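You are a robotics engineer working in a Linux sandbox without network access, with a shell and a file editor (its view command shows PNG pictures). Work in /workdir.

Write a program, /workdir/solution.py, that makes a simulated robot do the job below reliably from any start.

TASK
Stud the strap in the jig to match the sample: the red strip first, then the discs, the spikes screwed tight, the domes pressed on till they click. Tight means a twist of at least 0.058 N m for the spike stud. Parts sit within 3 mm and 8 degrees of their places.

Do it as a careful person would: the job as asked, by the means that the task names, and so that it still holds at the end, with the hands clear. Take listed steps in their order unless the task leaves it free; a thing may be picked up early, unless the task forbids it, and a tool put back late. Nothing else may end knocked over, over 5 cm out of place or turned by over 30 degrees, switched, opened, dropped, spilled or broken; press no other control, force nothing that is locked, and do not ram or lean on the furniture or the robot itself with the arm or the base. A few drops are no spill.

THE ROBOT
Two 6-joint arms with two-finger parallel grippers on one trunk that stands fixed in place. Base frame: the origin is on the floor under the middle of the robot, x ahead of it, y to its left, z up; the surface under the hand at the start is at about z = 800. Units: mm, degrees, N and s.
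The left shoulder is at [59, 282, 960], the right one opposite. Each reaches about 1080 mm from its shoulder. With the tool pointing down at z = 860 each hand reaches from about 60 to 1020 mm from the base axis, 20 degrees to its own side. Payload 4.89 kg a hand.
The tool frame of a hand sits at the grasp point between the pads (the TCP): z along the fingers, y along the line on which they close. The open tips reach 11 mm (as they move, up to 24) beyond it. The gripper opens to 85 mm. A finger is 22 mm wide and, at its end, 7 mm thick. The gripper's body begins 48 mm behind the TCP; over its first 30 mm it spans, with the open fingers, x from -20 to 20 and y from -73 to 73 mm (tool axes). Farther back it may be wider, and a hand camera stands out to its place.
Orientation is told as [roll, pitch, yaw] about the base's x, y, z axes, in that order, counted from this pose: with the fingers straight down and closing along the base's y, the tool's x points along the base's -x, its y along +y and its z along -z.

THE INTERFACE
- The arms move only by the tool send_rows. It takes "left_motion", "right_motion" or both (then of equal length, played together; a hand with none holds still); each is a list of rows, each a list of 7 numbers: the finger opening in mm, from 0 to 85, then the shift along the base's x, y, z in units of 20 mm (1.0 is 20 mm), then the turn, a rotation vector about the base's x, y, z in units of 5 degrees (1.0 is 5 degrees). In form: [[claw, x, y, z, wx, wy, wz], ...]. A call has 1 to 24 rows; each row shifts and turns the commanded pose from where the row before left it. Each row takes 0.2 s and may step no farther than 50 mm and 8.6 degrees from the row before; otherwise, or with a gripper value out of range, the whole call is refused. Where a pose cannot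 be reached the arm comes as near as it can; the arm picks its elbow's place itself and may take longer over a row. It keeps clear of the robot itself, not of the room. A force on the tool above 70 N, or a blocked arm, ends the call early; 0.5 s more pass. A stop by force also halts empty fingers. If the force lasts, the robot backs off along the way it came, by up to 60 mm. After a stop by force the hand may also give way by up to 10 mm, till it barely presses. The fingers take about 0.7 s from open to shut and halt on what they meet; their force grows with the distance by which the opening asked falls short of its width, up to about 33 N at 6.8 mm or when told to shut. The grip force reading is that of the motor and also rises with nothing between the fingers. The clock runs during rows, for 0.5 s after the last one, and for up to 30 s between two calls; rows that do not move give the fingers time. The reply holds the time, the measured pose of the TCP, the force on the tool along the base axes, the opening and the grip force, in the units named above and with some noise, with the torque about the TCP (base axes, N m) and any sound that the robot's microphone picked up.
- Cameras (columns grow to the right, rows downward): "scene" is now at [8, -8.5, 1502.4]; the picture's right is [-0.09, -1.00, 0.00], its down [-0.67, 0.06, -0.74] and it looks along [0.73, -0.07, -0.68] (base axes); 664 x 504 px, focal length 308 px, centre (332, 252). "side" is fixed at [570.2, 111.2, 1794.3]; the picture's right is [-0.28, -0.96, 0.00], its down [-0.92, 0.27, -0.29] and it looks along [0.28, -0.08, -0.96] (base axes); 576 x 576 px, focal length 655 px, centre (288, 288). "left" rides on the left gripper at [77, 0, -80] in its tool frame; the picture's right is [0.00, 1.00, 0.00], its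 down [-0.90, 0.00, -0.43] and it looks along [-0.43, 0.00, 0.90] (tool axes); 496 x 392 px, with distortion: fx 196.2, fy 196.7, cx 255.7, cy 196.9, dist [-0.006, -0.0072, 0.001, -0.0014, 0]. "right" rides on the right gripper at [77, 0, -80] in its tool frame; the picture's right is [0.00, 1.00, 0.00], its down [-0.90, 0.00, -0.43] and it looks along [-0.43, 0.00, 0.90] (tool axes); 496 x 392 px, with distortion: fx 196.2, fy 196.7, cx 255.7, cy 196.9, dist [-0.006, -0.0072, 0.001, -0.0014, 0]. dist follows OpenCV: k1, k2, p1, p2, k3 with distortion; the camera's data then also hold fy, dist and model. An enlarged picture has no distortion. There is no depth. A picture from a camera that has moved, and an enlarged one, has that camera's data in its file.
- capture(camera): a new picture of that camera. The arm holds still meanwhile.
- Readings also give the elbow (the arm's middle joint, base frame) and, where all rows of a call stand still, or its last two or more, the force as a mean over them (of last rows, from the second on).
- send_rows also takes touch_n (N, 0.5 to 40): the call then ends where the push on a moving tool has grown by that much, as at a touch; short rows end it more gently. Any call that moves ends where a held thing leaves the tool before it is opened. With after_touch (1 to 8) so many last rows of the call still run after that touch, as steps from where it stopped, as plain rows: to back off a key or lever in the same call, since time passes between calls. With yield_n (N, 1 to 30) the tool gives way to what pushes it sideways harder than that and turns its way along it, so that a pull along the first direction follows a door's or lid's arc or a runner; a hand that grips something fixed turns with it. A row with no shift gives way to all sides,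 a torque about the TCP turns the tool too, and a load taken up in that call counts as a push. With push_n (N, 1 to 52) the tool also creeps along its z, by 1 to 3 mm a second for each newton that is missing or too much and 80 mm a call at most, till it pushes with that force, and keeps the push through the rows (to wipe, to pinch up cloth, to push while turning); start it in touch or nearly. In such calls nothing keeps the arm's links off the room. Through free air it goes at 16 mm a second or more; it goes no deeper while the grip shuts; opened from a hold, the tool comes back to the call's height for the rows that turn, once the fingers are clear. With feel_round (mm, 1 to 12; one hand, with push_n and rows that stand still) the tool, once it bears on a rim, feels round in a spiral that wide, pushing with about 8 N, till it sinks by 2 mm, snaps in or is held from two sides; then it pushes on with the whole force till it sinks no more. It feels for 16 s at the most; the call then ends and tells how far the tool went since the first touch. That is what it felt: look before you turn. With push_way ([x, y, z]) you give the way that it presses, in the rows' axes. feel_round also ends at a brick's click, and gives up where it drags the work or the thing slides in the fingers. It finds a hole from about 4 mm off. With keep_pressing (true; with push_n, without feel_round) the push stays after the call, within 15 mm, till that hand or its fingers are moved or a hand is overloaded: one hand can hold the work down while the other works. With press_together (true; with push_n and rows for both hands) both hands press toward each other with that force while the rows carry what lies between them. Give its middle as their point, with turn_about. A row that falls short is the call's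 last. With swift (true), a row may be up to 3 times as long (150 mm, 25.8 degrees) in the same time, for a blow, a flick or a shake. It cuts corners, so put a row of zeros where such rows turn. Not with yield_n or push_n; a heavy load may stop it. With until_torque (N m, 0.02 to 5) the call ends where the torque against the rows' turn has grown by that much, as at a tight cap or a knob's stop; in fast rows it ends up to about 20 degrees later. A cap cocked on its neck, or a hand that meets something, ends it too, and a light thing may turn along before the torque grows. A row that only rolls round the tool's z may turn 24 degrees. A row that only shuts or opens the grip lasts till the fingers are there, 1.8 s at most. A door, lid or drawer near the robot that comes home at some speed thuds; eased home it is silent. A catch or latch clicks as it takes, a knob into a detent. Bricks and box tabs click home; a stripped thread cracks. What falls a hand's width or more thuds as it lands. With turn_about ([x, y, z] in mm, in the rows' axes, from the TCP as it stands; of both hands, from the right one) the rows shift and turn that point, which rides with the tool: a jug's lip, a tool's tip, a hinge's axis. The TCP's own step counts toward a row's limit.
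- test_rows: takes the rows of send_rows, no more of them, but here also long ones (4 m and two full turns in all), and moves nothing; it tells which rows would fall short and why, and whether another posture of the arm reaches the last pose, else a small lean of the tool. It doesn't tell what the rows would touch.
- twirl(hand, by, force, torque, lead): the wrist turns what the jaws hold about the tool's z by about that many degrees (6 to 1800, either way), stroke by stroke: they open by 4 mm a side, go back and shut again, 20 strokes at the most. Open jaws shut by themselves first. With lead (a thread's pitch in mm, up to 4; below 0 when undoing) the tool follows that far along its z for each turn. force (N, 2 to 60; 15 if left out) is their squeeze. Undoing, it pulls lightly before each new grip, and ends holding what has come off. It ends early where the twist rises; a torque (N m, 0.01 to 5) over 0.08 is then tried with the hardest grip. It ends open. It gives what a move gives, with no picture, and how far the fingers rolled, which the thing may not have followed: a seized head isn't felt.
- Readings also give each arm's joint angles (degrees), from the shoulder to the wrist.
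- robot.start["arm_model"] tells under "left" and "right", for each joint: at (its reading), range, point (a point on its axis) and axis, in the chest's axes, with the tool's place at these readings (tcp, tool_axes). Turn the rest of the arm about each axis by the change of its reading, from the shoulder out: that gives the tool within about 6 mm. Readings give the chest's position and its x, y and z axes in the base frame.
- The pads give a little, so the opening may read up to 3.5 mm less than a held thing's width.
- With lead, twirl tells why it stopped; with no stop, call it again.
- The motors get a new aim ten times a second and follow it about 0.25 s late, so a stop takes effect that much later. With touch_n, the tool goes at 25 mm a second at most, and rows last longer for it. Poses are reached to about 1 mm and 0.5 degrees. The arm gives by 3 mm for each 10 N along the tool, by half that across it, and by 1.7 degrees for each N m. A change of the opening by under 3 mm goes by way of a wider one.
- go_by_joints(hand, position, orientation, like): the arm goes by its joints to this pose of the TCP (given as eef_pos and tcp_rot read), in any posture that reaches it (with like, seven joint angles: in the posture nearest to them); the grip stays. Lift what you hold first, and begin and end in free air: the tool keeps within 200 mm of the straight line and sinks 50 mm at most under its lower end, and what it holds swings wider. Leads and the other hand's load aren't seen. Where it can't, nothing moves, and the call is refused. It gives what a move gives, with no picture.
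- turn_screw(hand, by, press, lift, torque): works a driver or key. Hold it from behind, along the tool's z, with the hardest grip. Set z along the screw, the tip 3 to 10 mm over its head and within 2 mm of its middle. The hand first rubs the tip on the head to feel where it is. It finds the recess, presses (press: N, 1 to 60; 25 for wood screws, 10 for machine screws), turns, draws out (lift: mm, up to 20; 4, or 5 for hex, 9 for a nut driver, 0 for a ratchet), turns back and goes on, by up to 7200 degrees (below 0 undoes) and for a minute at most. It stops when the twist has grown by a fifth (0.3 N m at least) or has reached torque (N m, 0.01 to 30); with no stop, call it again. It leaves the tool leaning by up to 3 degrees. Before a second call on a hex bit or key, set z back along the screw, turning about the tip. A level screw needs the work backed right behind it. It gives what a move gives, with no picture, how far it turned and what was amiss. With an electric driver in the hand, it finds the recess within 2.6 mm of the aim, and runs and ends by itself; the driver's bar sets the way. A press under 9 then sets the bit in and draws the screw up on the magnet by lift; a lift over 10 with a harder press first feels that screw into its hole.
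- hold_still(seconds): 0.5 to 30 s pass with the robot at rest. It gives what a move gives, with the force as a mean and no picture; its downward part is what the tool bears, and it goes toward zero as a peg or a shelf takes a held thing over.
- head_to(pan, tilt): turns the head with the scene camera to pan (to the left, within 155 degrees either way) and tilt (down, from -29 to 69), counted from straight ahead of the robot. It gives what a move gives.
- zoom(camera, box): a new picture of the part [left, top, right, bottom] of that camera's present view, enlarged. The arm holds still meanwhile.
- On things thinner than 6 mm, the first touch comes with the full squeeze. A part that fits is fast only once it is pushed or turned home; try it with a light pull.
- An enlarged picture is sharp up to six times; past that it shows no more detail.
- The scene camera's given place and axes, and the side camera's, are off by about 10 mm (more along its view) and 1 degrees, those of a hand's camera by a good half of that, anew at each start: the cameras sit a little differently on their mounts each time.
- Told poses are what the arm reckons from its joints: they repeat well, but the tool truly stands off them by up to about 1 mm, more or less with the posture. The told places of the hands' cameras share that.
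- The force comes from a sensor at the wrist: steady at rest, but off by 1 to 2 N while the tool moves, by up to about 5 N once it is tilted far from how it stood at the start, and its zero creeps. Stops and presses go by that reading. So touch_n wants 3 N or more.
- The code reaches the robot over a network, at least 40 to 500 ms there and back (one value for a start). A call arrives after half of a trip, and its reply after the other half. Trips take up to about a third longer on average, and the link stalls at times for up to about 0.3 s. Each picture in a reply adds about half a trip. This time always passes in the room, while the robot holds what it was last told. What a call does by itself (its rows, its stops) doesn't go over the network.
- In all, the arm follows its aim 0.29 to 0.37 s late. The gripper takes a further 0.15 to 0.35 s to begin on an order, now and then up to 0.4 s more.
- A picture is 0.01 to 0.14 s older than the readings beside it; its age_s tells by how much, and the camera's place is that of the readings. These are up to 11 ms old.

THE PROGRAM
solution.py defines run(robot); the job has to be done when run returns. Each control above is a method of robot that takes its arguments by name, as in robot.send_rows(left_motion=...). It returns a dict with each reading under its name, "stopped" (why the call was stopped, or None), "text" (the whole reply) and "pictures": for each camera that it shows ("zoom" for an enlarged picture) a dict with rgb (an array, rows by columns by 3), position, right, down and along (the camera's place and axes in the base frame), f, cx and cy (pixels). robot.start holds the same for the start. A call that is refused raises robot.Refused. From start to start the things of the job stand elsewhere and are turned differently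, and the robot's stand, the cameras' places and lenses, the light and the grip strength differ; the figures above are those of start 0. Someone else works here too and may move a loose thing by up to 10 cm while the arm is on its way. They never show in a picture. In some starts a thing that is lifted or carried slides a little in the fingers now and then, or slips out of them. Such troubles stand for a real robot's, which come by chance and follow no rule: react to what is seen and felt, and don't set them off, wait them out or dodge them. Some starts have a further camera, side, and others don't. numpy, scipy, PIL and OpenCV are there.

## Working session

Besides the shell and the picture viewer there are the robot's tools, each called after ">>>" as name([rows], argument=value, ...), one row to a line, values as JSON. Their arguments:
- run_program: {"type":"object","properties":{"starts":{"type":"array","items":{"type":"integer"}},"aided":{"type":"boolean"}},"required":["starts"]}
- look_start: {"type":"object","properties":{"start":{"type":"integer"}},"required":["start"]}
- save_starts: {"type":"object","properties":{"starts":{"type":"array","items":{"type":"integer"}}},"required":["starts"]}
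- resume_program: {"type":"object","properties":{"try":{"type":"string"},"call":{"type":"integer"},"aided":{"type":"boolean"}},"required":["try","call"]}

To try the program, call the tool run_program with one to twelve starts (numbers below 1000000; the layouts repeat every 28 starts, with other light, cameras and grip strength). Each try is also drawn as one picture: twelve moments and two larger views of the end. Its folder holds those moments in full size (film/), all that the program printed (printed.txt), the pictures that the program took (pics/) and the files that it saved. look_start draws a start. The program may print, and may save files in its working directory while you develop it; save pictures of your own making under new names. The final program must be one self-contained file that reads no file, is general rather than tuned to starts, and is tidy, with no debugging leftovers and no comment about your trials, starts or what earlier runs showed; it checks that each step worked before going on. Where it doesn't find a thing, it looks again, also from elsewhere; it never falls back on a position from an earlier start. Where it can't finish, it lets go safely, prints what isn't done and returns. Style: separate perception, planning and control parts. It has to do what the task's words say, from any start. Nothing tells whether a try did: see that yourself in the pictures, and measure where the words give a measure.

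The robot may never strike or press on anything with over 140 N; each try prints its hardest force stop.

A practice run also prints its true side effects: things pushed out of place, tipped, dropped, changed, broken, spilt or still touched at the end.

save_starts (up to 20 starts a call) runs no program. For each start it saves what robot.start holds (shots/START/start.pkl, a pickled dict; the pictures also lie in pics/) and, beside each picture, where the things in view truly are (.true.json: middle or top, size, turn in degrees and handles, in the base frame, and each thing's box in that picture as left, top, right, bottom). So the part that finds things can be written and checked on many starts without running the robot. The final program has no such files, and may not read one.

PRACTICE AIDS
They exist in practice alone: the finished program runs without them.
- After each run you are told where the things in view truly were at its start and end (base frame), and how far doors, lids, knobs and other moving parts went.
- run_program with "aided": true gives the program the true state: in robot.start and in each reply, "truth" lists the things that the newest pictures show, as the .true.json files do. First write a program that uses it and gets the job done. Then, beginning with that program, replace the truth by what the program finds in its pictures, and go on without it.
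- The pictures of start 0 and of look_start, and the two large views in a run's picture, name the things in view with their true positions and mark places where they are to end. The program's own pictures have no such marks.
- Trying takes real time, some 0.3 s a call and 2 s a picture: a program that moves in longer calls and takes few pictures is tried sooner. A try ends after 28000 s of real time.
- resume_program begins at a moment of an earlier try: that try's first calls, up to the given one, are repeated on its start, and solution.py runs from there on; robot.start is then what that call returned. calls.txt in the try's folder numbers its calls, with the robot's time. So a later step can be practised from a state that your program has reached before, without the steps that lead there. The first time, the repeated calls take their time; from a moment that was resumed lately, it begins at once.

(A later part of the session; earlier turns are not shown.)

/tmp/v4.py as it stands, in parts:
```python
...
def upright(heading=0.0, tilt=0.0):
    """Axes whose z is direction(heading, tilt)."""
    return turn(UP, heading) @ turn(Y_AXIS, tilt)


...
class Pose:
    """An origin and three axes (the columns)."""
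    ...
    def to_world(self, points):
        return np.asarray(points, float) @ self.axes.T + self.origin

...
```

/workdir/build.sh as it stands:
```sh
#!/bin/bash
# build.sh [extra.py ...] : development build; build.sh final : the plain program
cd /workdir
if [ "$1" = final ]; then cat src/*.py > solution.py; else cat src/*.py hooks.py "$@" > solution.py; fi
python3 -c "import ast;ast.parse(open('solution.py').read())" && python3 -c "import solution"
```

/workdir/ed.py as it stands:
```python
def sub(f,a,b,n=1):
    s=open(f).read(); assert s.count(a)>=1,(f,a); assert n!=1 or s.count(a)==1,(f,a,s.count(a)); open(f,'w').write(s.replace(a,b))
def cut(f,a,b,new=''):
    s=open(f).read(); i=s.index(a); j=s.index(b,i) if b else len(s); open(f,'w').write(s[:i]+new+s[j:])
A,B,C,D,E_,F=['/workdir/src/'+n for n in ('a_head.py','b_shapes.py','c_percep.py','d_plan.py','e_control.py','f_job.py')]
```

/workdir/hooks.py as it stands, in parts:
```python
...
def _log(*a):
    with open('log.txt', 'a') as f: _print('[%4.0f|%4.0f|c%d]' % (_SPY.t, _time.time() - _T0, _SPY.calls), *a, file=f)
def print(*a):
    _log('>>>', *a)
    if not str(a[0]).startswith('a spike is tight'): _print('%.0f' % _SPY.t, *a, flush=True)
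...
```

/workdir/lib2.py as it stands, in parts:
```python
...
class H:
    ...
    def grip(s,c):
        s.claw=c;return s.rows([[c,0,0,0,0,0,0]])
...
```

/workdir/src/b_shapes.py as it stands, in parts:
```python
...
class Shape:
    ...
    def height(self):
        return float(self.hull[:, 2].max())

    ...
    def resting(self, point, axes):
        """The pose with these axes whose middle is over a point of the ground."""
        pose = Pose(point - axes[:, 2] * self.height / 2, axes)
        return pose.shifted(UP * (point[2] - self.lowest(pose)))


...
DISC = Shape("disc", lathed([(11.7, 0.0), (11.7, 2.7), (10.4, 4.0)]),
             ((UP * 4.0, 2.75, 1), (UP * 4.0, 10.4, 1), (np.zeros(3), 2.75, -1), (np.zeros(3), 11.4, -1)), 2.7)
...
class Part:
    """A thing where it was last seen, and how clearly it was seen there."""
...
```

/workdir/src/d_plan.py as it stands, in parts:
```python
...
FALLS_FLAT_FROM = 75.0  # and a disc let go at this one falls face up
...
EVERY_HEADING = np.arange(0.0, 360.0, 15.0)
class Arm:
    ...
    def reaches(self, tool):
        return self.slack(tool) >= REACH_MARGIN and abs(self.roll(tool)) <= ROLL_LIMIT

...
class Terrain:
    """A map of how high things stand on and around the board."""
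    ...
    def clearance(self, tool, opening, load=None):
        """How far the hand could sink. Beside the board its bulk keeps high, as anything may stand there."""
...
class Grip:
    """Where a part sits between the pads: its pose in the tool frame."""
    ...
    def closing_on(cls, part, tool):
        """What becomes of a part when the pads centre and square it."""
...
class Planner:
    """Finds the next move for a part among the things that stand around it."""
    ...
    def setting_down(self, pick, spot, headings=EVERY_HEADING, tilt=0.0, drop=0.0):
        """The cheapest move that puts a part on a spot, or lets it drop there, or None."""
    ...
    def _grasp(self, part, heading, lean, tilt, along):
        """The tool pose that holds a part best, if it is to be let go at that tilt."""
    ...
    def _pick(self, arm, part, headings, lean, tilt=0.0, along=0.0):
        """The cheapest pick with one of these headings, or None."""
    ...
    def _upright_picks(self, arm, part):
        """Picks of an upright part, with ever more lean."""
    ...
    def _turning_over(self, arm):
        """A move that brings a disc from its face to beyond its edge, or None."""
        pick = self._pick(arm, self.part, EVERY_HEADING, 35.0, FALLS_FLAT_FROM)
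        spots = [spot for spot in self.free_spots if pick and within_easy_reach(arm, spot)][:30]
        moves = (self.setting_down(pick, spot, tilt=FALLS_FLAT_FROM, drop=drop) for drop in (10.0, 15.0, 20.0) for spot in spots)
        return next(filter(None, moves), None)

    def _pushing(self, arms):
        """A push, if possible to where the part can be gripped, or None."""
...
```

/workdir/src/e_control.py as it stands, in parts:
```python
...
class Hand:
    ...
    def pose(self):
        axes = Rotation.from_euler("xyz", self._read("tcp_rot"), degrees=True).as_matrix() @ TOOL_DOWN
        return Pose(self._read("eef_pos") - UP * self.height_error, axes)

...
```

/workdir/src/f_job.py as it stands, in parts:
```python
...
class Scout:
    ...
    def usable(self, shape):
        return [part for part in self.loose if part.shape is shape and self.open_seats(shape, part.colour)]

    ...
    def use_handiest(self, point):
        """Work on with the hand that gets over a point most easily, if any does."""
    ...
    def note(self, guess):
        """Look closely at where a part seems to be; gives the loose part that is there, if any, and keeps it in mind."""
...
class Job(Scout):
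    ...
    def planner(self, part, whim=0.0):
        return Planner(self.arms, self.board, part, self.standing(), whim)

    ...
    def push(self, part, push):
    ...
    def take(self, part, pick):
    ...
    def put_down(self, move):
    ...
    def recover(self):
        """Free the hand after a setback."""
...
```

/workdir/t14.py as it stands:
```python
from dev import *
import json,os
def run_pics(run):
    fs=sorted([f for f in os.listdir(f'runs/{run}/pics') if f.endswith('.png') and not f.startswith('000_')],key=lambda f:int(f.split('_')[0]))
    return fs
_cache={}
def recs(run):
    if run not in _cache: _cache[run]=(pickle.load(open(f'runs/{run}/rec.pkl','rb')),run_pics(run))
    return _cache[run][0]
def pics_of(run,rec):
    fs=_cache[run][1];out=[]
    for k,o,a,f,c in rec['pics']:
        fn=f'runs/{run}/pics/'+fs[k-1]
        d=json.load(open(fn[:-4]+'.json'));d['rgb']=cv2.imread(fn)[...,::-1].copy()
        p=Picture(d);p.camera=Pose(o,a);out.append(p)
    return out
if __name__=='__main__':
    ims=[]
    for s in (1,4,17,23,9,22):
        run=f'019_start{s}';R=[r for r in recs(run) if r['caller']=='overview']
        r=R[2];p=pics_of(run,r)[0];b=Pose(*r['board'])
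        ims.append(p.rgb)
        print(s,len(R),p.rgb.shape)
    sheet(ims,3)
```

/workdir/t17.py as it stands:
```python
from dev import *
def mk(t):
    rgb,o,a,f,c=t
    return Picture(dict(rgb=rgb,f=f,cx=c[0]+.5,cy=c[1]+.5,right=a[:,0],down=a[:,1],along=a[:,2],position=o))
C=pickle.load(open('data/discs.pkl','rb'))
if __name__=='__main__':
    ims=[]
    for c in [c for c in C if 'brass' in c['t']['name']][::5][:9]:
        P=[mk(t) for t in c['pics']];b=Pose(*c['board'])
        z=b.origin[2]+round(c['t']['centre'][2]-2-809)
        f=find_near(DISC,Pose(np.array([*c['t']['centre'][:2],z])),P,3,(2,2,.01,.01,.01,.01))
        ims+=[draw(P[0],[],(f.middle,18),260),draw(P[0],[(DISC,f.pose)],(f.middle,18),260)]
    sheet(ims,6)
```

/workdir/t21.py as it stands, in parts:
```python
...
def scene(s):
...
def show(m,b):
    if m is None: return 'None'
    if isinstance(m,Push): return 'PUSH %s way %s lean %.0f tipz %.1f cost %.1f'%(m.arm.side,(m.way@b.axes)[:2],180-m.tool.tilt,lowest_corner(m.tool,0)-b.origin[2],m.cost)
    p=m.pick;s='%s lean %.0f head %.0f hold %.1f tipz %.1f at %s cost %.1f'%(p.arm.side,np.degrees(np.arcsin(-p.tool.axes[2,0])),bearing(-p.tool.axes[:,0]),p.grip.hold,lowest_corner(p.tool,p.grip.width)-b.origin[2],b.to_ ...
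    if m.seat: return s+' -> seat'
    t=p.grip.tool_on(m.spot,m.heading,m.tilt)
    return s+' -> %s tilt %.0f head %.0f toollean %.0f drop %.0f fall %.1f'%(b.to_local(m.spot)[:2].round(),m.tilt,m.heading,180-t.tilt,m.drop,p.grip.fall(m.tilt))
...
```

```bash
cd /workdir && ./build.sh final && cat t21.py | head -40 && cat > t35.py <<'E'
from t21 import *
arms,b,seats,fix=scene(5);strip=[seats[0]]
g=Terrain(b,strip+fix)
for xy in ([180,0,0],[230,0,0],[150,60,0],[100,45,0],[-200,0,0]):
    p=b.to_world(np.array(xy,float));p[2]=g.height(p)
    part=Part(DISC,DISC.resting(p,upright(0,180)),colour='teal')
    pl=Planner(arms,b,part,fix+strip+[part])
    for arm in arms:
        for lean in (0,15,25,30,35):
            res=[]
            for h in EVERY_HEADING[::3]:
                tool,hold=pl._grasp(part,h,lean,75.,0.)
                gr=Grip.closing_on(part,tool)
                res.append('%.1f/%.0f/%s'%(hold,pl.terrain.clearance(tool,gr.width+10),int(arm.reaches(tool))))
            pk=pl._pick(arm,part,EVERY_HEADING,lean,75.)
            print(xy,arm.side,lean,res,pk and round(pk.cost,1), pk and (pk.grip.pose.origin.round(1),round(pk.grip.pose.tilt),round(pk.grip.easy_tilt)))
E
python3 t35.py
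```

```text
from dev import *
from t14 import recs
def scene(s):
    st=pickle.load(open(f'shots/{s}/start.pkl','rb'))
    arms=[Arm(st,k) for k in ('left','right')]
    b=Pose(*recs(f'019_start{s}')[-1]['board']) 
    strap=b@Pose(UP*4);seats=[Seat(STRIP,strap,stub=12)];ps=[];sample=[]
    for k,o in enumerate(POST_OFFSETS):
        sh=SPIKE if k%2==0 else DOME;L=POST_LENGTH[sh];ps.append(Part(posts([L]),strap@Pose(X_AXIS*o)));lv=3
        if k%2==0: seats.append(Seat(DISC,strap@Pose(X_AXIS*o+UP*3),colour='teal',stub=9));lv=7
        seats.append(Seat(sh,strap@Pose(X_AXIS*o+UP*lv),stub=L-lv));sample.append(Part(sh,b@Pose(SAMPLE+X_AXIS*o+UP*(4+lv))))
    return arms,b,seats,ps+sample
def show(m,b):
    if m is None: return 'None'
    if isinstance(m,Push): return 'PUSH %s way %s lean %.0f tipz %.1f cost %.1f'%(m.arm.side,(m.way@b.axes)[:2],180-m.tool.tilt,lowest_corner(m.tool,0)-b.origin[2],m.cost)
    p=m.pick;s='%s lean %.0f head %.0f hold %.1f tipz %.1f at %s cost %.1f'%(p.arm.side,np.degrees(np.arcsin(-p.tool.axes[2,0])),bearing(-p.tool.axes[:,0]),p.grip.hold,lowest_corner(p.tool,p.grip.width)-b.origin[2],b.to_local(p.tool.origin).round(),m.cost)
    if m.seat: return s+' -> seat'
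    t=p.grip.tool_on(m.spot,m.heading,m.tilt)
    return s+' -> %s tilt %.0f head %.0f toollean %.0f drop %.0f fall %.1f'%(b.to_local(m.spot)[:2].round(),m.tilt,m.heading,180-t.tilt,m.drop,p.grip.fall(m.tilt))
if __name__=='__main__':
  for s in (5,9,1):
    arms,b,seats,fix=scene(s);print('==',s,b.origin)
    def go(name,part,extra=[]):
        t=time.time();pl=Planner(arms,b,part,fix+extra+[part]);S=[x for x in seats if x.shape is part.shape]
        d=pl.direct_move(arms,S);m=d or pl.preparing_move(arms,S)
        print('%-16s %.1fs'%(name,time.time()-t),show(m,b))
    go('strip rest',Part(STRIP,b@Pose(STRIP_REST)))
    for sg in (1,-1): go('strip propped',Part(STRIP,b@Pose(np.array([5,sg*9,10.6]),turn(X_AXIS,-sg*26))))
    go('strip on posts',Part(STRIP,b@Pose(np.array([12,3,16.]),turn(UP,3))))
    go('strip board',Part(STRIP,b@Pose(np.array([20,48,0.]),turn(UP,1))))
    go('strip askew',Part(STRIP,b@Pose(np.array([20,60,8.]),turn(UP,15))))
    strip=[seats[0]]
    go('disc rest',Part(DISC,b@Pose(DISC_RESTS[2]),colour='teal'),strip)
    for h in (0,90,180,270):
        go('disc prop %d'%h,Part(DISC,DISC.resting(b.to_world([34,0,7])+8*b.axes@direction(h),b.axes@upright(h,25)),colour='teal'),strip)
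    go('disc flat jig',Part(DISC,b@Pose(np.array([50,5,7.])),colour='teal'),strip)
    go('disc board',Part(DISC,b@Pose(np.array([150,70,0.])),colour='teal'),strip)
    go('disc board2',Part(DISC,b@Pose(np.array([100,-40,1.])),colour='teal'),strip)
    go('disc table',Part(DISC,b@Pose(np.array([340,20,-8.7])),colour='teal'),strip)
    go('spike lying',Part(SPIKE,SPIKE.resting(b.to_world([-200,20,0]),upright(40,107))),strip)
[180, 0, 0] left 0 ['0.0/0/1', '2.1/1/1', '2.1/1/1', '2.1/1/1', '0.0/0/0', '2.1/1/1', '2.1/1/1', '2.1/1/1'] 3.1 (array([-0. ,  0. , 20.5]), 0, -180)
[180, 0, 0] left 15 ['0.0/0/1', '1.6/1/1', '0.4/1/1', '1.6/1/1', '0.0/0/0', '0.0/0/1', '0.4/1/1', '0.0/0/1'] 9.9 (array([ 8.3, -0. , 21.1]), 15, 165)
[180, 0, 0] left 25 ['0.0/0/1', '0.0/1/1', '0.0/1/1', '0.0/1/1', '0.0/0/0', '0.0/0/1', '0.0/1/1', '0.0/0/1'] None None
[180, 0, 0] left 30 ['0.0/0/1', '0.0/1/1', '0.0/1/1', '0.0/1/1', '0.0/0/0', '0.0/1/1', '0.0/0/1', '0.0/1/1'] None None
[180, 0, 0] left 35 ['0.0/0/1', '0.0/0/1', '0.0/1/1', '0.0/0/1', '0.0/0/0', '0.0/1/1', '0.0/0/1', '0.0/1/1'] None None
[180, 0, 0] right 0 ['0.0/0/1', '2.1/1/1', '2.1/1/1', '2.1/1/1', '0.0/0/1', '2.1/1/0', '2.1/1/1', '2.1/1/1'] 4.5 (array([ 0. , -0. , 20.5]), 0, -180)
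[180, 0, 0] right 15 ['0.0/0/1', '1.6/1/1', '0.4/1/1', '1.6/1/1', '0.0/0/0', '0.0/0/0', '0.4/1/0', '0.0/0/1'] 11.2 (array([ 8.3, -0. , 21.1]), 15, 165)
[180, 0, 0] right 25 ['0.0/0/1', '0.0/1/1', '0.0/1/1', '0.0/1/1', '0.0/0/0', '0.0/0/0', '0.0/1/0', '0.0/0/1'] None None
[180, 0, 0] right 30 ['0.0/0/1', '0.0/1/1', '0.0/1/1', '0.0/1/1', '0.0/0/0', '0.0/1/0', '0.0/0/0', '0.0/1/1'] None None
[180, 0, 0] right 35 ['0.0/0/1', '0.0/0/1', '0.0/1/1', '0.0/0/1', '0.0/0/0', '0.0/1/0', '0.0/0/0', '0.0/1/1'] None None
[230, 0, 0] left 0 ['2.1/1/1', '2.1/1/1', '2.1/1/1', '2.1/1/1', '2.1/1/0', '2.1/1/1', '2.1/1/1', '2.1/1/1'] 2.2 (array([ 0. ,  0. , 20.5]), 0, -180)
[230, 0, 0] left 15 ['0.4/1/1', '0.4/1/1', '0.4/1/1', '0.4/1/1', '0.4/1/0', '0.4/1/1', '0.0/0/1', '0.4/1/1'] None None
[230, 0, 0] left 25 ['0.0/1/1', '0.0/1/1', '0.0/1/1', '0.0/1/1', '0.0/1/0', '0.0/0/1', '0.0/0/1', '0.0/0/1'] None None
[230, 0, 0] left 30 ['0.0/1/1', '0.0/1/1', '0.0/1/1', '0.0/1/1', '0.0/1/0', '0.0/0/1', '0.0/0/1', '0.0/0/1'] None None
[230, 0, 0] left 35 ['0.0/1/1', '0.0/1/1', '0.0/1/1', '0.0/1/1', '0.0/1/0', '0.0/0/1', '0.0/0/1', '0.0/0/1'] None None
[230, 0, 0] right 0 ['2.1/1/0', '2.1/1/0', '2.1/1/0', '2.1/1/0', '2.1/1/0', '2.1/1/0', '2.1/1/0', '2.1/1/0'] None None
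[230, 0, 0] right 15 ['0.4/1/1', '0.4/1/1', '0.4/1/1', '0.4/1/0', '0.4/1/0', '0.4/1/0', '0.0/0/0', '0.4/1/0'] None None
[230, 0, 0] right 25 ['0.0/1/1', '0.0/1/1', '0.0/1/1', '0.0/1/1', '0.0/1/0', '0.0/0/0', '0.0/0/0', '0.0/0/0'] None None
[230, 0, 0] right 30 ['0.0/1/1', '0.0/1/1', '0.0/1/1', '0.0/1/1', '0.0/1/0', '0.0/0/0', '0.0/0/0', '0.0/0/0'] None None
[230, 0, 0] right 35 ['0.0/1/1', '0.0/1/1', '0.0/1/1', '0.0/1/1', '0.0/1/0', '0.0/0/0', '0.0/0/0', '0.0/0/0'] None None
[150, 60, 0] left 0 ['2.1/1/1', '2.1/1/1', '2.1/1/1', '2.1/1/1', '2.1/1/0', '2.1/1/1', '2.1/1/1', '2.1/1/1'] 2.5 (array([ 0. ,  0. , 20.5]), 0, -180)
[150, 60, 0] left 15 ['0.4/1/1', '0.4/1/1', '0.4/1/1', '0.4/1/1', '0.4/1/0', '0.4/1/1', '0.4/1/1', '0.4/1/1'] None None
[150, 60, 0] left 25 ['0.0/1/1', '0.0/1/1', '0.0/1/1', '0.0/1/1', '0.0/1/0', '0.0/1/1', '0.0/1/1', '0.0/1/1'] None None
[150, 60, 0] left 30 ['0.0/1/1', '0.0/1/1', '0.0/1/1', '0.0/1/1', '0.0/1/0', '0.0/1/1', '0.0/1/1', '0.0/1/1'] None None
[150, 60, 0] left 35 ['0.0/1/1', '0.0/1/1', '0.0/1/1', '0.0/1/1', '0.0/1/0', '0.0/1/1', '0.0/1/1', '0.0/1/1'] None None
[150, 60, 0] right 0 ['2.1/1/1', '2.1/1/1', '2.1/1/1', '2.1/1/1', '2.1/1/1', '2.1/1/0', '2.1/1/1', '2.1/1/1'] 4.1 (array([ 0. , -0. , 20.5]), 0, -180)
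[150, 60, 0] right 15 ['0.4/1/1', '0.4/1/1', '0.4/1/1', '0.4/1/1', '0.4/1/1', '0.4/1/0', '0.4/1/1', '0.4/1/1'] None None
[150, 60, 0] right 25 ['0.0/1/1', '0.0/1/1', '0.0/1/1', '0.0/1/1', '0.0/1/1', '0.0/1/0', '0.0/1/0', '0.0/1/1'] None None
[150, 60, 0] right 30 ['0.0/1/1', '0.0/1/1', '0.0/1/1', '0.0/1/1', '0.0/1/0', '0.0/1/0', '0.0/1/0', '0.0/1/1'] None None
[150, 60, 0] right 35 ['0.0/1/1', '0.0/1/1', '0.0/1/1', '0.0/1/1', '0.0/1/0', '0.0/1/0', '0.0/1/0', '0.0/1/1'] None None
[100, 45, 0] left 0 ['2.1/1/1', '0.0/1/1', '0.0/0/1', '0.0/0/1', '2.1/1/0', '0.0/1/1', '0.0/0/1', '0.0/0/1'] 2.7 (array([ 0. ,  0. , 20.5]), 0, -180)
[100, 45, 0] left 15 ['0.4/1/1', '0.1/0/1', '0.0/0/1', '0.0/1/1', '0.4/1/0', '0.0/1/1', '0.0/1/1', '0.0/0/1'] 11.1 (array([ 8.3,  0. , 21.1]), 15, 165)
[100, 45, 0] left 25 ['0.0/1/1', '0.0/1/1', '0.0/0/1', '0.0/1/1', '0.0/1/0', '0.0/1/1', '0.0/1/1', '0.0/0/1'] None None
[100, 45, 0] left 30 ['0.0/1/1', '0.0/1/1', '0.0/0/1', '0.0/1/1', '0.0/0/0', '0.0/1/1', '0.0/1/1', '0.0/0/1'] None None
[100, 45, 0] left 35 ['0.0/1/1', '0.0/1/1', '0.0/0/1', '0.0/1/1', '0.0/0/0', '0.0/1/1', '0.0/1/1', '0.0/0/1'] None None
[100, 45, 0] right 0 ['2.1/1/1', '0.0/1/1', '0.0/0/1', '0.0/0/1', '2.1/1/1', '0.0/1/0', '0.0/0/1', '0.0/0/1'] 4.3 (array([ 0. ,  0. , 20.5]), 0, -180)
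[100, 45, 0] right 15 ['0.4/1/1', '0.1/0/1', '0.0/0/1', '0.0/1/1', '0.4/1/1', '0.0/1/0', '0.0/1/1', '0.0/0/1'] None None
[100, 45, 0] right 25 ['0.0/1/1', '0.0/1/1', '0.0/0/1', '0.0/1/1', '0.0/1/1', '0.0/1/0', '0.0/1/1', '0.0/0/1'] None None
[100, 45, 0] right 30 ['0.0/1/1', '0.0/1/1', '0.0/0/1', '0.0/1/1', '0.0/0/1', '0.0/1/0', '0.0/1/1', '0.0/0/1'] None None
[100, 45, 0] right 35 ['0.0/1/1', '0.0/1/1', '0.0/0/1', '0.0/1/1', '0.0/0/0', '0.0/1/0', '0.0/1/0', '0.0/0/1'] None None
[-200, 0, 0] left 0 ['2.1/1/1', '2.1/1/1', '2.1/1/1', '2.1/1/0', '2.1/1/1', '2.1/1/1', '2.1/1/1', '2.1/1/1'] 3.7 (array([ 0. ,  0. , 20.5]), 0, -180)
[-200, 0, 0] left 15 ['0.4/1/1', '0.4/1/1', '0.4/1/1', '0.4/1/0', '0.4/1/1', '0.4/1/1', '0.4/1/1', '0.4/1/1'] None None
[-200, 0, 0] left 25 ['0.0/1/1', '0.0/1/1', '0.0/1/1', '0.0/1/0', '0.0/1/1', '0.0/1/1', '0.0/1/1', '0.0/1/1'] None None
[-200, 0, 0] left 30 ['0.0/1/1', '0.0/1/1', '0.0/1/1', '0.0/1/0', '0.0/1/1', '0.0/0/1', '0.0/1/1', '0.0/1/1'] None None
[-200, 0, 0] left 35 ['0.0/1/1', '0.0/1/1', '0.0/1/1', '0.0/1/0', '0.0/1/1', '0.0/0/1', '0.0/1/1', '0.0/1/1'] None None
[-200, 0, 0] right 0 ['2.1/1/1', '2.1/1/1', '2.1/1/1', '2.1/1/1', '2.1/1/1', '2.1/1/1', '2.1/1/1', '2.1/1/1'] 2.9 (array([ 0. , -0. , 20.5]), 0, -180)
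[-200, 0, 0] right 15 ['0.4/1/1', '0.4/1/1', '0.4/1/1', '0.4/1/1', '0.4/1/1', '0.4/1/1', '0.4/1/1', '0.4/1/1'] None None
[-200, 0, 0] right 25 ['0.0/1/1', '0.0/1/1', '0.0/1/1', '0.0/1/1', '0.0/1/1', '0.0/1/1', '0.0/1/1', '0.0/1/1'] None None
[-200, 0, 0] right 30 ['0.0/1/1', '0.0/1/1', '0.0/1/1', '0.0/1/1', '0.0/1/1', '0.0/0/1', '0.0/1/1', '0.0/1/1'] None None
[-200, 0, 0] right 35 ['0.0/1/1', '0.0/1/1', '0.0/1/1', '0.0/1/1', '0.0/1/0', '0.0/0/1', '0.0/1/1', '0.0/1/1'] None None
```

```bash
cd /workdir && python3 - <<'E'
from ed import *
sub(D,"pick = self._pick(arm, self.part, EVERY_HEADING, 35.0, FALLS_FLAT_FROM)","pick = self._pick(arm, self.part, EVERY_HEADING, 35.0, 180.0)")
E
./build.sh final && cat > t35.py <<'E'
from t21 import *
for s in (5,9):
  arms,b,seats,fix=scene(s);strip=[seats[0]]
  g=Terrain(b,strip+fix)
  for xy in ([180,0,0],[230,0,0],[150,60,0],[100,45,0],[-200,0,0],[17,0,0]):
    p=b.to_world(np.array(xy,float));p[2]=g.height(p)
    part=Part(DISC,DISC.resting(p,upright(0,180)),colour='teal')
    pl=Planner(arms,b,part,fix+strip+[part])
    for arm in arms:
        pk=pl._pick(arm,part,EVERY_HEADING,35,180.)
        t=time.time();m=pl._turning_over(arm)
        print(xy,arm.side,pk and (round(pk.cost,1),pk.grip.pose.origin.round(1),round(pk.grip.hold,1),round(pk.grip.easy_tilt)),'%.1fs'%(time.time()-t),show(m,b))
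E
python3 t35.py
```

```text
[180, 0, 0] left (np.float64(11.3), array([ 8.8,  0. , 21.2]), 1.4, 145) 0.2s left lean 35 head -60 hold 1.4 tipz 0.5 at [184.   2.  26.] cost 12.9 -> [165.  60.] tilt 75 head 270 toollean 70 drop 15 fall 8.2
[180, 0, 0] right (np.float64(12.6), array([ 8.8, -0. , 21.2]), 1.4, 145) 0.2s right lean 35 head 60 hold 1.4 tipz 0.5 at [176.   3.  26.] cost 15.9 -> [165.  60.] tilt 75 head 315 toollean 70 drop 20 fall 8.2
[230, 0, 0] left (np.float64(10.5), array([ 8.8,  0. , 21.2]), 1.4, 145) 0.3s left lean 35 head -0 hold 1.4 tipz 0.5 at [230.   5.  26.] cost 12.4 -> [165.  60.] tilt 75 head 270 toollean 70 drop 15 fall 8.2
[230, 0, 0] right (np.float64(12.6), array([ 8.8, -0. , 21.2]), 1.4, 145) 0.2s right lean 35 head 45 hold 1.4 tipz 0.5 at [226.   4.  26.] cost 16.1 -> [165.  60.] tilt 75 head 315 toollean 70 drop 20 fall 8.2
[150, 60, 0] left (np.float64(10.8), array([ 8.8,  0. , 21.2]), 1.4, 145) 0.2s left lean 35 head -0 hold 1.4 tipz 0.5 at [150.  65.  26.] cost 11.8 -> [150.  60.] tilt 75 head 270 toollean 70 drop 15 fall 8.2
[150, 60, 0] right (np.float64(12.4), array([ 8.8, -0. , 21.2]), 1.4, 145) 0.2s right lean 35 head 45 hold 1.4 tipz 0.5 at [146.  64.  26.] cost 14.9 -> [150.  60.] tilt 75 head 315 toollean 70 drop 20 fall 8.2
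[100, 45, 0] left (np.float64(11.0), array([ 8.8,  0. , 21.2]), 1.4, 145) 0.2s left lean 35 head -15 hold 1.4 tipz 0.5 at [101.  50.  26.] cost 12.3 -> [120.  60.] tilt 75 head 270 toollean 70 drop 15 fall 8.2
[100, 45, 0] right (np.float64(12.4), array([ 8.8, -0. , 21.2]), 1.4, 145) 0.2s right lean 35 head 15 hold 1.4 tipz 0.5 at [99. 50. 26.] cost 15.1 -> [120.  60.] tilt 75 head 315 toollean 70 drop 20 fall 8.2
[-200, 0, 0] left (np.float64(12.0), array([ 8.8, -0. , 21.2]), 1.4, 145) 0.2s left lean 35 head -30 hold 1.4 tipz 0.5 at [-197.    4.   26.] cost 14.5 -> [-195.    0.] tilt 75 head 75 toollean 70 drop 20 fall 8.2
[-200, 0, 0] right (np.float64(11.2), array([ 8.8,  0. , 21.2]), 1.4, 145) 0.3s right lean 35 head 15 hold 1.4 tipz 0.5 at [-201.    5.   26.] cost 12.6 -> [-195.    0.] tilt 75 head 75 toollean 70 drop 20 fall 8.2
[17, 0, 0] left (np.float64(11.5), array([ 8.8,  0. , 21.2]), 1.4, 145) 0.2s left lean 35 head -45 hold 1.4 tipz 7.5 at [21.  4. 33.] cost 16.4 -> [30. 60.] tilt 75 head 270 toollean 70 drop 15 fall 8.2
[17, 0, 0] right (np.float64(12.0), array([ 8.8, -0. , 21.3]), 1.4, 145) 0.3s right lean 35 head 45 hold 1.4 tipz 7.5 at [13.  4. 33.] cost 15.1 -> [-120.   60.] tilt 75 head 90 toollean 70 drop 15 fall 8.2
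[180, 0, 0] left (np.float64(12.6), array([ 8.8,  0. , 21.2]), 1.4, 145) 0.2s left lean 35 head -60 hold 1.4 tipz 0.5 at [176.  -2.  26.] cost 17.5 -> [-120.   60.] tilt 75 head 90 toollean 70 drop 20 fall 8.2
[180, 0, 0] right (np.float64(11.4), array([ 8.8, -0. , 21.2]), 1.4, 145) 0.2s right lean 35 head 60 hold 1.4 tipz 0.5 at [184.  -3.  26.] cost 14.4 -> [180.  90.] tilt 75 head 105 toollean 70 drop 15 fall 8.2
[230, 0, 0] left (np.float64(12.9), array([ 8.8,  0. , 21.2]), 1.4, 145) 0.2s left lean 35 head -45 hold 1.4 tipz 0.5 at [226.  -4.  26.] cost 18.3 -> [-120.   60.] tilt 75 head 90 toollean 70 drop 20 fall 8.2
[230, 0, 0] right (np.float64(10.7), array([ 8.8,  0. , 21.2]), 1.4, 145) 0.2s right lean 35 head -0 hold 1.4 tipz 0.5 at [230.  -5.  26.] cost 15.3 -> [270. -75.] tilt 75 head 75 toollean 70 drop 15 fall 8.2
[150, 60, 0] left (np.float64(12.4), array([ 8.8, -0. , 21.2]), 1.4, 145) 0.2s left lean 35 head -30 hold 1.4 tipz 0.5 at [147.  56.  26.] cost 17.0 -> [-120.   60.] tilt 75 head 90 toollean 70 drop 20 fall 8.2
[150, 60, 0] right (np.float64(11.0), array([ 8.8,  0. , 21.2]), 1.4, 145) 0.2s right lean 35 head -0 hold 1.4 tipz 0.5 at [150.  55.  26.] cost 13.5 -> [180.  90.] tilt 75 head 105 toollean 70 drop 15 fall 8.2
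[100, 45, 0] left (np.float64(12.1), array([ 8.8,  0. , 21.2]), 1.4, 145) 0.2s left lean 35 head -15 hold 1.4 tipz 0.5 at [99. 40. 26.] cost 16.2 -> [-120.   60.] tilt 75 head 90 toollean 70 drop 20 fall 8.2
[100, 45, 0] right (np.float64(11.1), array([ 8.8, -0. , 21.2]), 1.4, 145) 0.2s right lean 35 head 15 hold 1.4 tipz 0.5 at [101.  40.  26.] cost 14.1 -> [180.  90.] tilt 75 head 105 toollean 70 drop 15 fall 8.2
[-200, 0, 0] left (np.float64(11.1), array([ 8.8,  0. , 21.2]), 1.4, 145) 0.2s left lean 35 head -15 hold 1.4 tipz 0.5 at [-201.   -5.   26.] cost 12.7 -> [-195.   -0.] tilt 75 head 255 toollean 70 drop 20 fall 8.2
[-200, 0, 0] right (np.float64(12.1), array([ 8.8, -0. , 21.2]), 1.4, 145) 0.2s right lean 35 head 30 hold 1.4 tipz 0.5 at [-198.   -4.   26.] cost 18.1 -> [180.  90.] tilt 75 head 105 toollean 70 drop 15 fall 8.2
[17, 0, 0] left (np.float64(12.0), array([ 8.8,  0. , 21.3]), 1.4, 145) 0.2s left lean 35 head -45 hold 1.4 tipz 7.5 at [13. -4. 33.] cost 15.3 -> [-120.   60.] tilt 75 head 90 toollean 70 drop 20 fall 8.2
[17, 0, 0] right (np.float64(11.8), array([ 8.8, -0. , 21.2]), 1.4, 145) 0.2s right lean 35 head 60 hold 1.4 tipz 7.5 at [21. -3. 33.] cost 15.7 -> [180.  90.] tilt 75 head 105 toollean 70 drop 15 fall 8.2
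```

```bash
cd /workdir && cat x_short.py; ls runs | tail -20; cat t33.py; cat t26.py; nproc; free -g
```

```text
_ma = Job.mount_all
def _m(s, shape):
    if shape is SPIKE: raise Setback('enough')
    _ma(s, shape)
Job.mount_all = _m
019_start23
019_start25
019_start3
019_start4
019_start5
019_start6
019_start9
020_start29
020_start30
020_start32
020_start34
020_start35
020_start36
020_start37
020_start39
020_start45
020_start50
020_start51
020_start53
021_start30
from t14 import *
import multiprocessing as mp
def cases():
    out=[]
    for run in sorted(r for r in os.listdir('runs') if r[:3] in('019','020')):
        n=0
        for i,r in enumerate(recs(run)):
            if r['caller'] in('see_small_part','look_closely'):
                T=[t for t in r['truth'] if 'concho' in t['name'] and gap(t['centre'],r['targets'][0])<8 and t['centre'][2]<826]
                if T and (n<3 or T[0]['tilt']>5): out.append((run,i,T[0]));n+=1
    return out
def job(c):
    run,i,t=c;r=recs(run)[i];P=pics_of(run,r);cen=np.array(t['centre'],float);res=[]
    for fl in (0,180):
        poses=[Pose(cen-a[:,2]*2,a) for a in ([upright(0,fl)] if t['tilt'] in(0,180) else [upright(h,abs(fl-min(t['tilt'],180-t['tilt']))) for h in range(0,360,45)])]
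        po=likeliest(DISC,poses,P,3,(-1,0,1))[0]
        res.append(refine_part(DISC,po,P).score)
    return run,i,t['name'][:5],t['tilt'],np.round(res,2),round(res[0]-res[1],2)
if __name__=='__main__':
    with mp.Pool(2) as p: R=p.map(job,cases())
    for r in sorted(R,key=lambda r:r[-1])[:25]: print(*r)
    print(len(R),np.median([r[-1] for r in R]))
from dev import *
from t17 import mk,C
import multiprocessing as mp
def job(c):
    P=[mk(t) for t in c['pics']];b=Pose(*c['board']);t=c['t'];cen=np.array(t['centre'],float)
    g=Terrain(b,[Seat(STRIP,b@Pose(UP*4))]).height
    t0=time.time();S=search_parts((DISC,),P,cen+[3,-2,0],12,g,2)
    s=min(S,key=lambda s:gap(s.middle,cen)-30*s.score)
    return (t['name'][:5],t['tilt'],b.to_local(cen).round(),'->',disc_colour(s.pose,P),'%.2f'%s.score,round(s.pose.tilt),(s.middle-cen).round(1),round(time.time()-t0,1))
if __name__=='__main__':
    with mp.Pool(2) as p: R=p.map(job,C)
    for r in R:
        if r[1]>2 or r[6]>4 or float(r[5])<.3 or np.abs(r[7]).max()>1.3 or r[4][:4]!=r[0][:4]: print(*r)
    print(len(R),np.mean([r[8] for r in R]))
2
               total        used        free      shared  buff/cache   available
Mem:               3           0           3           0           0           3
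Swap:              0           0           0
```

```bash
cd /workdir && cat > x_flip.py <<'E'
_INJECT = 0.0
_ma = Job.mount_all
def _m(s, shape):
    try:
        if shape is DISC:
            real = min(s.usable(DISC), key=lambda p: gap(p.middle, np.zeros(3)))
            s.use_handiest(real.middle); s.loose.remove(real); real = s.note(real)
            real.pose = Pose(real.pose.origin + UP * 2.8, upright(0, 180))
            mv = s.planner(real)._turning_over(s.hand.arm)
            _log('TEST flip', mv)
            if mv:
                s.take(real, mv.pick); s.put_down(mv)
        if shape is SPIKE:
            d = s.usable(DOME)[0]; s.use_handiest(d.middle); s.loose.remove(d); d = s.note(d)
            pu = s.planner(d)._pushing([s.hand.arm]); _log('TEST push dome', pu)
            if pu:
                s.push(d, pu); s.loose.remove(d); s.note(d)
            d = s.usable(SPIKE)[0]; s.use_handiest(d.middle); s.loose.remove(d); d = s.note(d)
            pl = s.planner(d); pk = next(pl._upright_picks(s.hand.arm, d))
            mv = next(filter(None, (pl.setting_down(pk, spot, tilt=-50.0) for spot in pl.free_spots)), None)
            _log('TEST lay spike', mv and mv.spot)
            if mv:
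                s.take(d, pk); s.put_down(mv); d = s.loose.pop(); d = s.note(d)
                if d:
                    pu = s.planner(d)._pushing([s.hand.arm]); _log('TEST push spike', pu)
                    if pu:
                        s.push(d, pu); s.loose.remove(d); s.note(d)
    except Setback as e:
        print('TEST setback', e); s.recover()
    _ma(s, shape)
Job.mount_all = _m
E
./build.sh x_flip.py
```

```text
(no output)
```

>>> run_program(starts=[33,38,31], aided=true)

```text
start 33: the program ran to its end; ended at 3497 s after 2096 calls; force stops 0; side effects: none; picture: runs/022_start33/film.png
truly, at the start (base frame, mm): red leather strip middle [535.0, 90.0, 818.0], turned -90.0 degrees; brass concho disc middle [575.0, 290.0, 819.0], turned 90.0 degrees; teal concho disc middle [575.0, 350.0, 819.0], turned 90.0 degrees; teal concho disc middle [650.0, 290.0, 819.0], turned 90.0 degrees; brass concho disc middle [650.0, 350.0, 819.0], turned 90.0 degrees; spike stud middle [764.0, -136.0, 805.0], turned 89.0 degrees; spike stud middle [558.0, -239.0, 813.0], turned -10.0 degrees; spike stud middle [506.0, -140.0, 822.0], turned -177.0 degrees; spike stud middle [636.0, -108.0, 822.0], turned -119.0 degrees; dome stud middle [562.0, -284.0, 808.0], turned -120.0 degrees; dome stud middle [523.0, -206.0, 816.0], turned -170.0 degrees; dome stud middle [648.0, -227.0, 807.0], turned -157.0 degrees; waist strap middle [615.0, 90.0, 817.0], turned -90.0 degrees; studding board middle [615.0, 90.0, 810.0], turned -90.0 degrees; sample card middle [695.0, 90.0, 828.0], turned -90.0 degrees; blank pattern card middle [525.0, -434.0, 801.0], turned 88.0 degrees
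truly, at the end (base frame, mm): red leather strip middle [616.0, 90.0, 814.0], turned -90.0 degrees; brass concho disc middle [554.0, 241.0, 821.0], turned 179.0 degrees; teal concho disc middle [615.0, 124.0, 818.0], turned 88.0 degrees; teal concho disc middle [615.0, 57.0, 818.0], turned 75.0 degrees; brass concho disc middle [616.0, 192.0, 818.0], turned 75.0 degrees; spike stud middle [764.0, -136.0, 805.0], turned 89.0 degrees; spike stud middle [558.0, -239.0, 813.0], turned -10.0 degrees; spike stud middle [506.0, -140.0, 822.0], turned -177.0 degrees; spike stud middle [636.0, -108.0, 822.0], turned -119.0 degrees; dome stud middle [562.0, -284.0, 808.0], turned -120.0 degrees; dome stud middle [523.0, -206.0, 816.0], turned -170.0 degrees; dome stud middle [648.0, -227.0, 807.0], turned -157.0 degrees; iron pattern weight middle [540.0, 450.0, 824.0], turned 90.0 degrees; iron pattern weight middle [615.0, 495.0, 824.0], turned 90.0 degrees; rubber stamp middle [730.0, 460.0, 839.0], turned 115.0 degrees; pen pot middle [550.0, 590.0, 849.0], turned 90.0 degrees
838 setback: a disc is no longer where it was
1508 setback: there is no disc that a hand can get at
2090 setback: there is no disc that a hand can get at
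2514 setback: there is no disc that a hand can get at
3077 setback: there is no disc that a hand can get at
3496 CAP
3496 end 1005 pictures inject 0

start 38: the program ran to its end; ended at 1276 s after 833 calls; force stops 0; side effects: none; picture: runs/022_start38/film.png
truly, at the start (base frame, mm): red leather strip middle [535.0, 90.0, 818.0], turned -90.0 degrees; brass concho disc middle [575.0, 290.0, 819.0], turned 90.0 degrees; teal concho disc middle [575.0, 350.0, 819.0], turned 90.0 degrees; teal concho disc middle [650.0, 290.0, 819.0], turned 90.0 degrees; brass concho disc middle [650.0, 350.0, 819.0], turned 90.0 degrees; spike stud middle [528.0, -52.0, 822.0], turned 80.0 degrees; spike stud middle [554.0, -304.0, 814.0], turned 9.0 degrees; spike stud middle [590.0, -237.0, 813.0], turned 116.0 degrees; spike stud middle [550.0, -207.0, 822.0], turned 89.0 degrees; dome stud middle [525.0, -90.0, 816.0], turned -170.0 degrees; dome stud middle [697.0, -155.0, 816.0], turned 59.0 degrees; dome stud middle [666.0, -110.0, 816.0], turned -60.0 degrees; blank pattern card middle [602.0, -448.0, 801.0], turned 93.0 degrees; pocket facing pattern middle [842.0, -421.0, 802.0], turned 90.0 degrees; pocket flap pattern middle [860.0, -379.0, 804.0], turned 90.0 degrees; iron pattern weight middle [540.0, 450.0, 824.0], turned 90.0 degrees
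truly, at the end (base frame, mm): red leather strip middle [616.0, 91.0, 814.0], turned -90.0 degrees; brass concho disc middle [616.0, -11.0, 818.0], turned 61.0 degrees; teal concho disc middle [617.0, 125.0, 818.0], turned 77.0 degrees; teal concho disc middle [616.0, 57.0, 818.0], turned 77.0 degrees; brass concho disc middle [616.0, 193.0, 818.0], turned 76.0 degrees; spike stud middle [617.0, 193.0, 833.0], turned -124.0 degrees; spike stud middle [616.0, -11.0, 833.0], turned 174.0 degrees; spike stud middle [616.0, 125.0, 833.0], turned 66.0 degrees; spike stud middle [616.0, 57.0, 833.0], turned -118.0 degrees; dome stud middle [616.0, 159.0, 823.0], turned 176.0 degrees; dome stud middle [616.0, 23.0, 823.0], turned 106.0 degrees; dome stud middle [616.0, 91.0, 823.0], turned -30.0 degrees; pen pot middle [550.0, 590.0, 849.0], turned 90.0 degrees; iron pattern weight middle [540.0, 450.0, 824.0], turned 90.0 degrees; iron pattern weight middle [615.0, 495.0, 824.0], turned 90.0 degrees; blank pattern card middle [602.0, -448.0, 801.0], turned 93.0 degrees
1271 the strap is studded like the sample
1276 end 234 pictures inject 0

start 31: the program ran to its end; ended at 2605 s after 1927 calls; force stops 0; side effects: none; picture: runs/022_start31/film.png
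truly, at the start (base frame, mm): red leather strip middle [535.0, 90.0, 818.0], turned -90.0 degrees; brass concho disc middle [575.0, 290.0, 819.0], turned 90.0 degrees; teal concho disc middle [575.0, 350.0, 819.0], turned 90.0 degrees; teal concho disc middle [650.0, 290.0, 819.0], turned 90.0 degrees; brass concho disc middle [650.0, 350.0, 819.0], turned 90.0 degrees; spike stud middle [686.0, -128.0, 822.0], turned -163.0 degrees; spike stud middle [692.0, -180.0, 822.0], turned -44.0 degrees; spike stud middle [589.0, -90.0, 822.0], turned 110.0 degrees; spike stud middle [630.0, -210.0, 822.0], turned 135.0 degrees; dome stud middle [592.0, -245.0, 808.0], turned -20.0 degrees; dome stud middle [745.0, -204.0, 807.0], turned -91.0 degrees; dome stud middle [600.0, -176.0, 816.0], turned 160.0 degrees; iron pattern weight middle [540.0, 450.0, 824.0], turned 90.0 degrees; waist strap middle [615.0, 90.0, 817.0], turned -90.0 degrees; studding board middle [615.0, 90.0, 810.0], turned -90.0 degrees; iron pattern weight middle [615.0, 495.0, 824.0], turned 90.0 degrees
truly, at the end (base frame, mm): red leather strip middle [616.0, 90.0, 814.0], turned -90.0 degrees; brass concho disc middle [568.0, 240.0, 821.0], turned 172.0 degrees; teal concho disc middle [615.0, 125.0, 818.0], turned 75.0 degrees; teal concho disc middle [615.0, 57.0, 818.0], turned 75.0 degrees; brass concho disc middle [616.0, 193.0, 818.0], turned 75.0 degrees; spike stud middle [686.0, -128.0, 822.0], turned -163.0 degrees; spike stud middle [692.0, -180.0, 822.0], turned -44.0 degrees; spike stud middle [589.0, -90.0, 822.0], turned 110.0 degrees; spike stud middle [630.0, -210.0, 822.0], turned 135.0 degrees; dome stud middle [592.0, -245.0, 808.0], turned -20.0 degrees; dome stud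 middle [745.0, -204.0, 807.0], turned -91.0 degrees; dome stud middle [600.0, -176.0, 816.0], turned 160.0 degrees; pen pot middle [550.0, 590.0, 849.0], turned 90.0 degrees; iron pattern weight middle [540.0, 450.0, 824.0], turned 90.0 degrees; iron pattern weight middle [615.0, 495.0, 824.0], turned 90.0 degrees; blank pattern card middle [525.0, -417.0, 801.0], turned 100.0 degrees
405 setback: a disc is no longer where it was
461 setback: a disc is no longer where it was
923 setback: there is no disc that a hand can get at
1432 setback: there is no disc that a hand can get at
1762 setback: there is no disc that a hand can get at
2265 setback: there is no disc that a hand can get at
2600 setback: there is no disc that a hand can get at
2600 gave up: a disc could not be mounted
2600 not done: disc, spike, dome, spike, dome, spike, dome, spike
2605 end 917 pictures inject 0
```

```bash
cd /workdir; for s in 33 31; do echo == $s; grep -n -A14 'TEST flip' runs/022_start$s/log.txt | cut -c1-190 | grep -v '^\S*\s*\[' | head -0; awk '/TEST flip/{f=1} f' runs/022_start$s/log.txt | grep -E '^\[' | grep -E 'take|put down|close|>>>|!|push' | head -24 | cut -c1-180; done
```

```text
== 33
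[ 606| 966|c397] take left disc lean 35 head -0 x 8.8 hold 1.4
[ 619| 985|c403]   taken g24.0/30 F[-1.1 -2.5  0.5] [ 9.29 -0.   21.04]
[ 619| 985|c403] put down [165.  60.] head 270 tilt 75 fall 8.8
[ 652|1031|c420]   close left guess disc 0.39 t0 [260. -35.] -> disc brass 0.42 at [260.1 -35.2  10.1] tilt 0 err [ 0.3 -0.  -0.8] true tilt 0
[ 652|1031|c420] take left disc lean -0 head 0 x -0.0 hold 2.8
[ 664|1047|c425]   taken g24.0/30 F[-1.1 -0.1 -0.9] [ 0.14  0.   22.09]
[ 699|1109|c447]   close left guess disc 0.37 t0 [260.  40.] -> disc teal 0.32 at [260.   39.8  10. ] tilt 0 err [ 0.5  0.  -0.8] true tilt 0
[ 699|1109|c447] take left disc lean -0 head 0 x -0.0 hold 2.8
[ 711|1126|c452]   taken g24.0/30 F[-1.5 -0.9  0.3] [-0.47  0.   21.91]
[ 746|1185|c474]   close left guess disc 0.37 t0 [200. -35.] -> disc teal 0.37 at [200.  -35.3  10.1] tilt 0 err [ 0.4 -0.  -0.8] true tilt 0
[ 746|1185|c474] take left disc lean -0 head 0 x -0.0 hold 2.8
[ 758|1200|c479]   taken g24.0/30 F[-1.2 -0.3 -0.7] [ 0.62 -0.   21.5 ]
[ 794|1256|c501]   close left guess disc 1.00 t0 [165.  60.] -> disc brass 0.35 at [151.6  59.9   2.1] tilt 180 err [ 0.2 -0.5 -0.8] true tilt 180
[ 794|1256|c501] take left disc lean 35 head -0 x 8.7 hold 1.5
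[ 806|1274|c506]   taken g24.0/29 F[-0.8 -1.8  0.2] [ 9.02 -0.   21.65]
[ 806|1274|c506] put down [150.  60.] head 270 tilt 75 fall 8.3
[ 838|1324|c524]   close left guess disc 1.00 t0 [150.  60.] -> None
[ 838|1324|c524] >>> setback: a disc is no longer where it was
[ 935|1469|c584]   close left guess disc 0.18 t175 [  0. -57.] -> None
[ 944|1480|c590]   close left guess disc 0.18 t10 [200. -34.] -> None
[ 952|1491|c596]   close left guess disc 0.17 t28 [  4. -91.] -> None
[ 960|1503|c602]   close left guess disc 0.17 t20 [ 70. -89.] -> None
[ 968|1514|c608]   close left guess disc 0.17 t176 [131. -98.] -> None
[ 976|1524|c614]   close left guess disc 0.17 t9 [261.  41.] -> None
== 31
[ 246| 399|c204] take left disc lean 35 head -0 x 8.8 hold 1.4
[ 257| 417|c210]   taken g23.9/36 F[-1.   1.7 -0.5] [ 9.11  0.   21.36]
[ 257| 417|c210] put down [165.  60.] head 270 tilt 75 fall 8.5
[ 284| 470|c227]   close left guess disc 0.32 t0 [260. -35.] -> disc brass 0.31 at [260.  -35.   10.2] tilt 0 err [ 0.4  1.4 -0.1] true tilt 0
[ 284| 470|c227] take left disc lean -0 head 0 x -0.0 hold 2.8
[ 296| 492|c234]   taken g23.9/35 F[-0.7  0.4 -1.1] [-0.5   0.   22.57]
[ 325| 557|c256]   close left guess disc 0.34 t0 [260.  40.] -> disc teal 0.38 at [260.3  40.4  10. ] tilt 0 err [ 0.2  1.5 -0.3] true tilt 0
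[ 325| 557|c256] take left disc lean -0 head 0 x -0.0 hold 2.8
[ 337| 575|c262]   taken g23.9/36 F[-0.6  0.2 -1.2] [-0.19 -0.   21.45]
[ 365| 635|c284]   close left guess disc 0.35 t0 [200. -35.] -> disc teal 0.37 at [199.8 -34.4  10.6] tilt 0 err [0.1 1.4 0.3] true tilt 0
[ 365| 635|c284] take left disc lean -0 head 0 x -0.0 hold 2.8
[ 376| 653|c290]   taken g23.9/36 F[-0.5 -0.1 -1.1] [-0.24 -0.   21.76]
[ 405| 717|c313]   close left guess disc 1.00 t0 [165.  60.] -> None
[ 405| 717|c313] >>> setback: a disc is no longer where it was
[ 417| 738|c325]   close left guess disc 0.53 t179 [151.  62.] -> disc brass 0.33 at [150.6  61.9   2.1] tilt 179 err [ 0.   1.1 -0.1] true tilt 180
[ 423| 748|c331]   close left guess disc 0.33 t179 [151.  62.] -> disc brass 0.34 at [150.5  61.8   2.1] tilt 180 err [ 0.   1.  -0.2] true tilt 180
[ 423| 748|c331] take left disc lean 35 head -0 x 8.7 hold 1.5
[ 433| 772|c336]   taken g23.9/36 F[-0.7  2.1 -0.5] [ 9.01 -0.   21.3 ]
[ 433| 772|c336] put down [150.  60.] head 270 tilt 75 fall 8.4
[ 461| 822|c355]   close left guess disc 1.00 t0 [150.  60.] -> None
[ 461| 822|c355] >>> setback: a disc is no longer where it was
[ 536| 955|c415]   close left guess disc 0.20 t176 [ -2. -58.] -> None
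[ 542| 965|c421]   close left guess disc 0.19 t174 [ 30. -58.] -> None
[ 548| 975|c427]   close left guess disc 0.19 t18 [ 71. -89.] -> None
```

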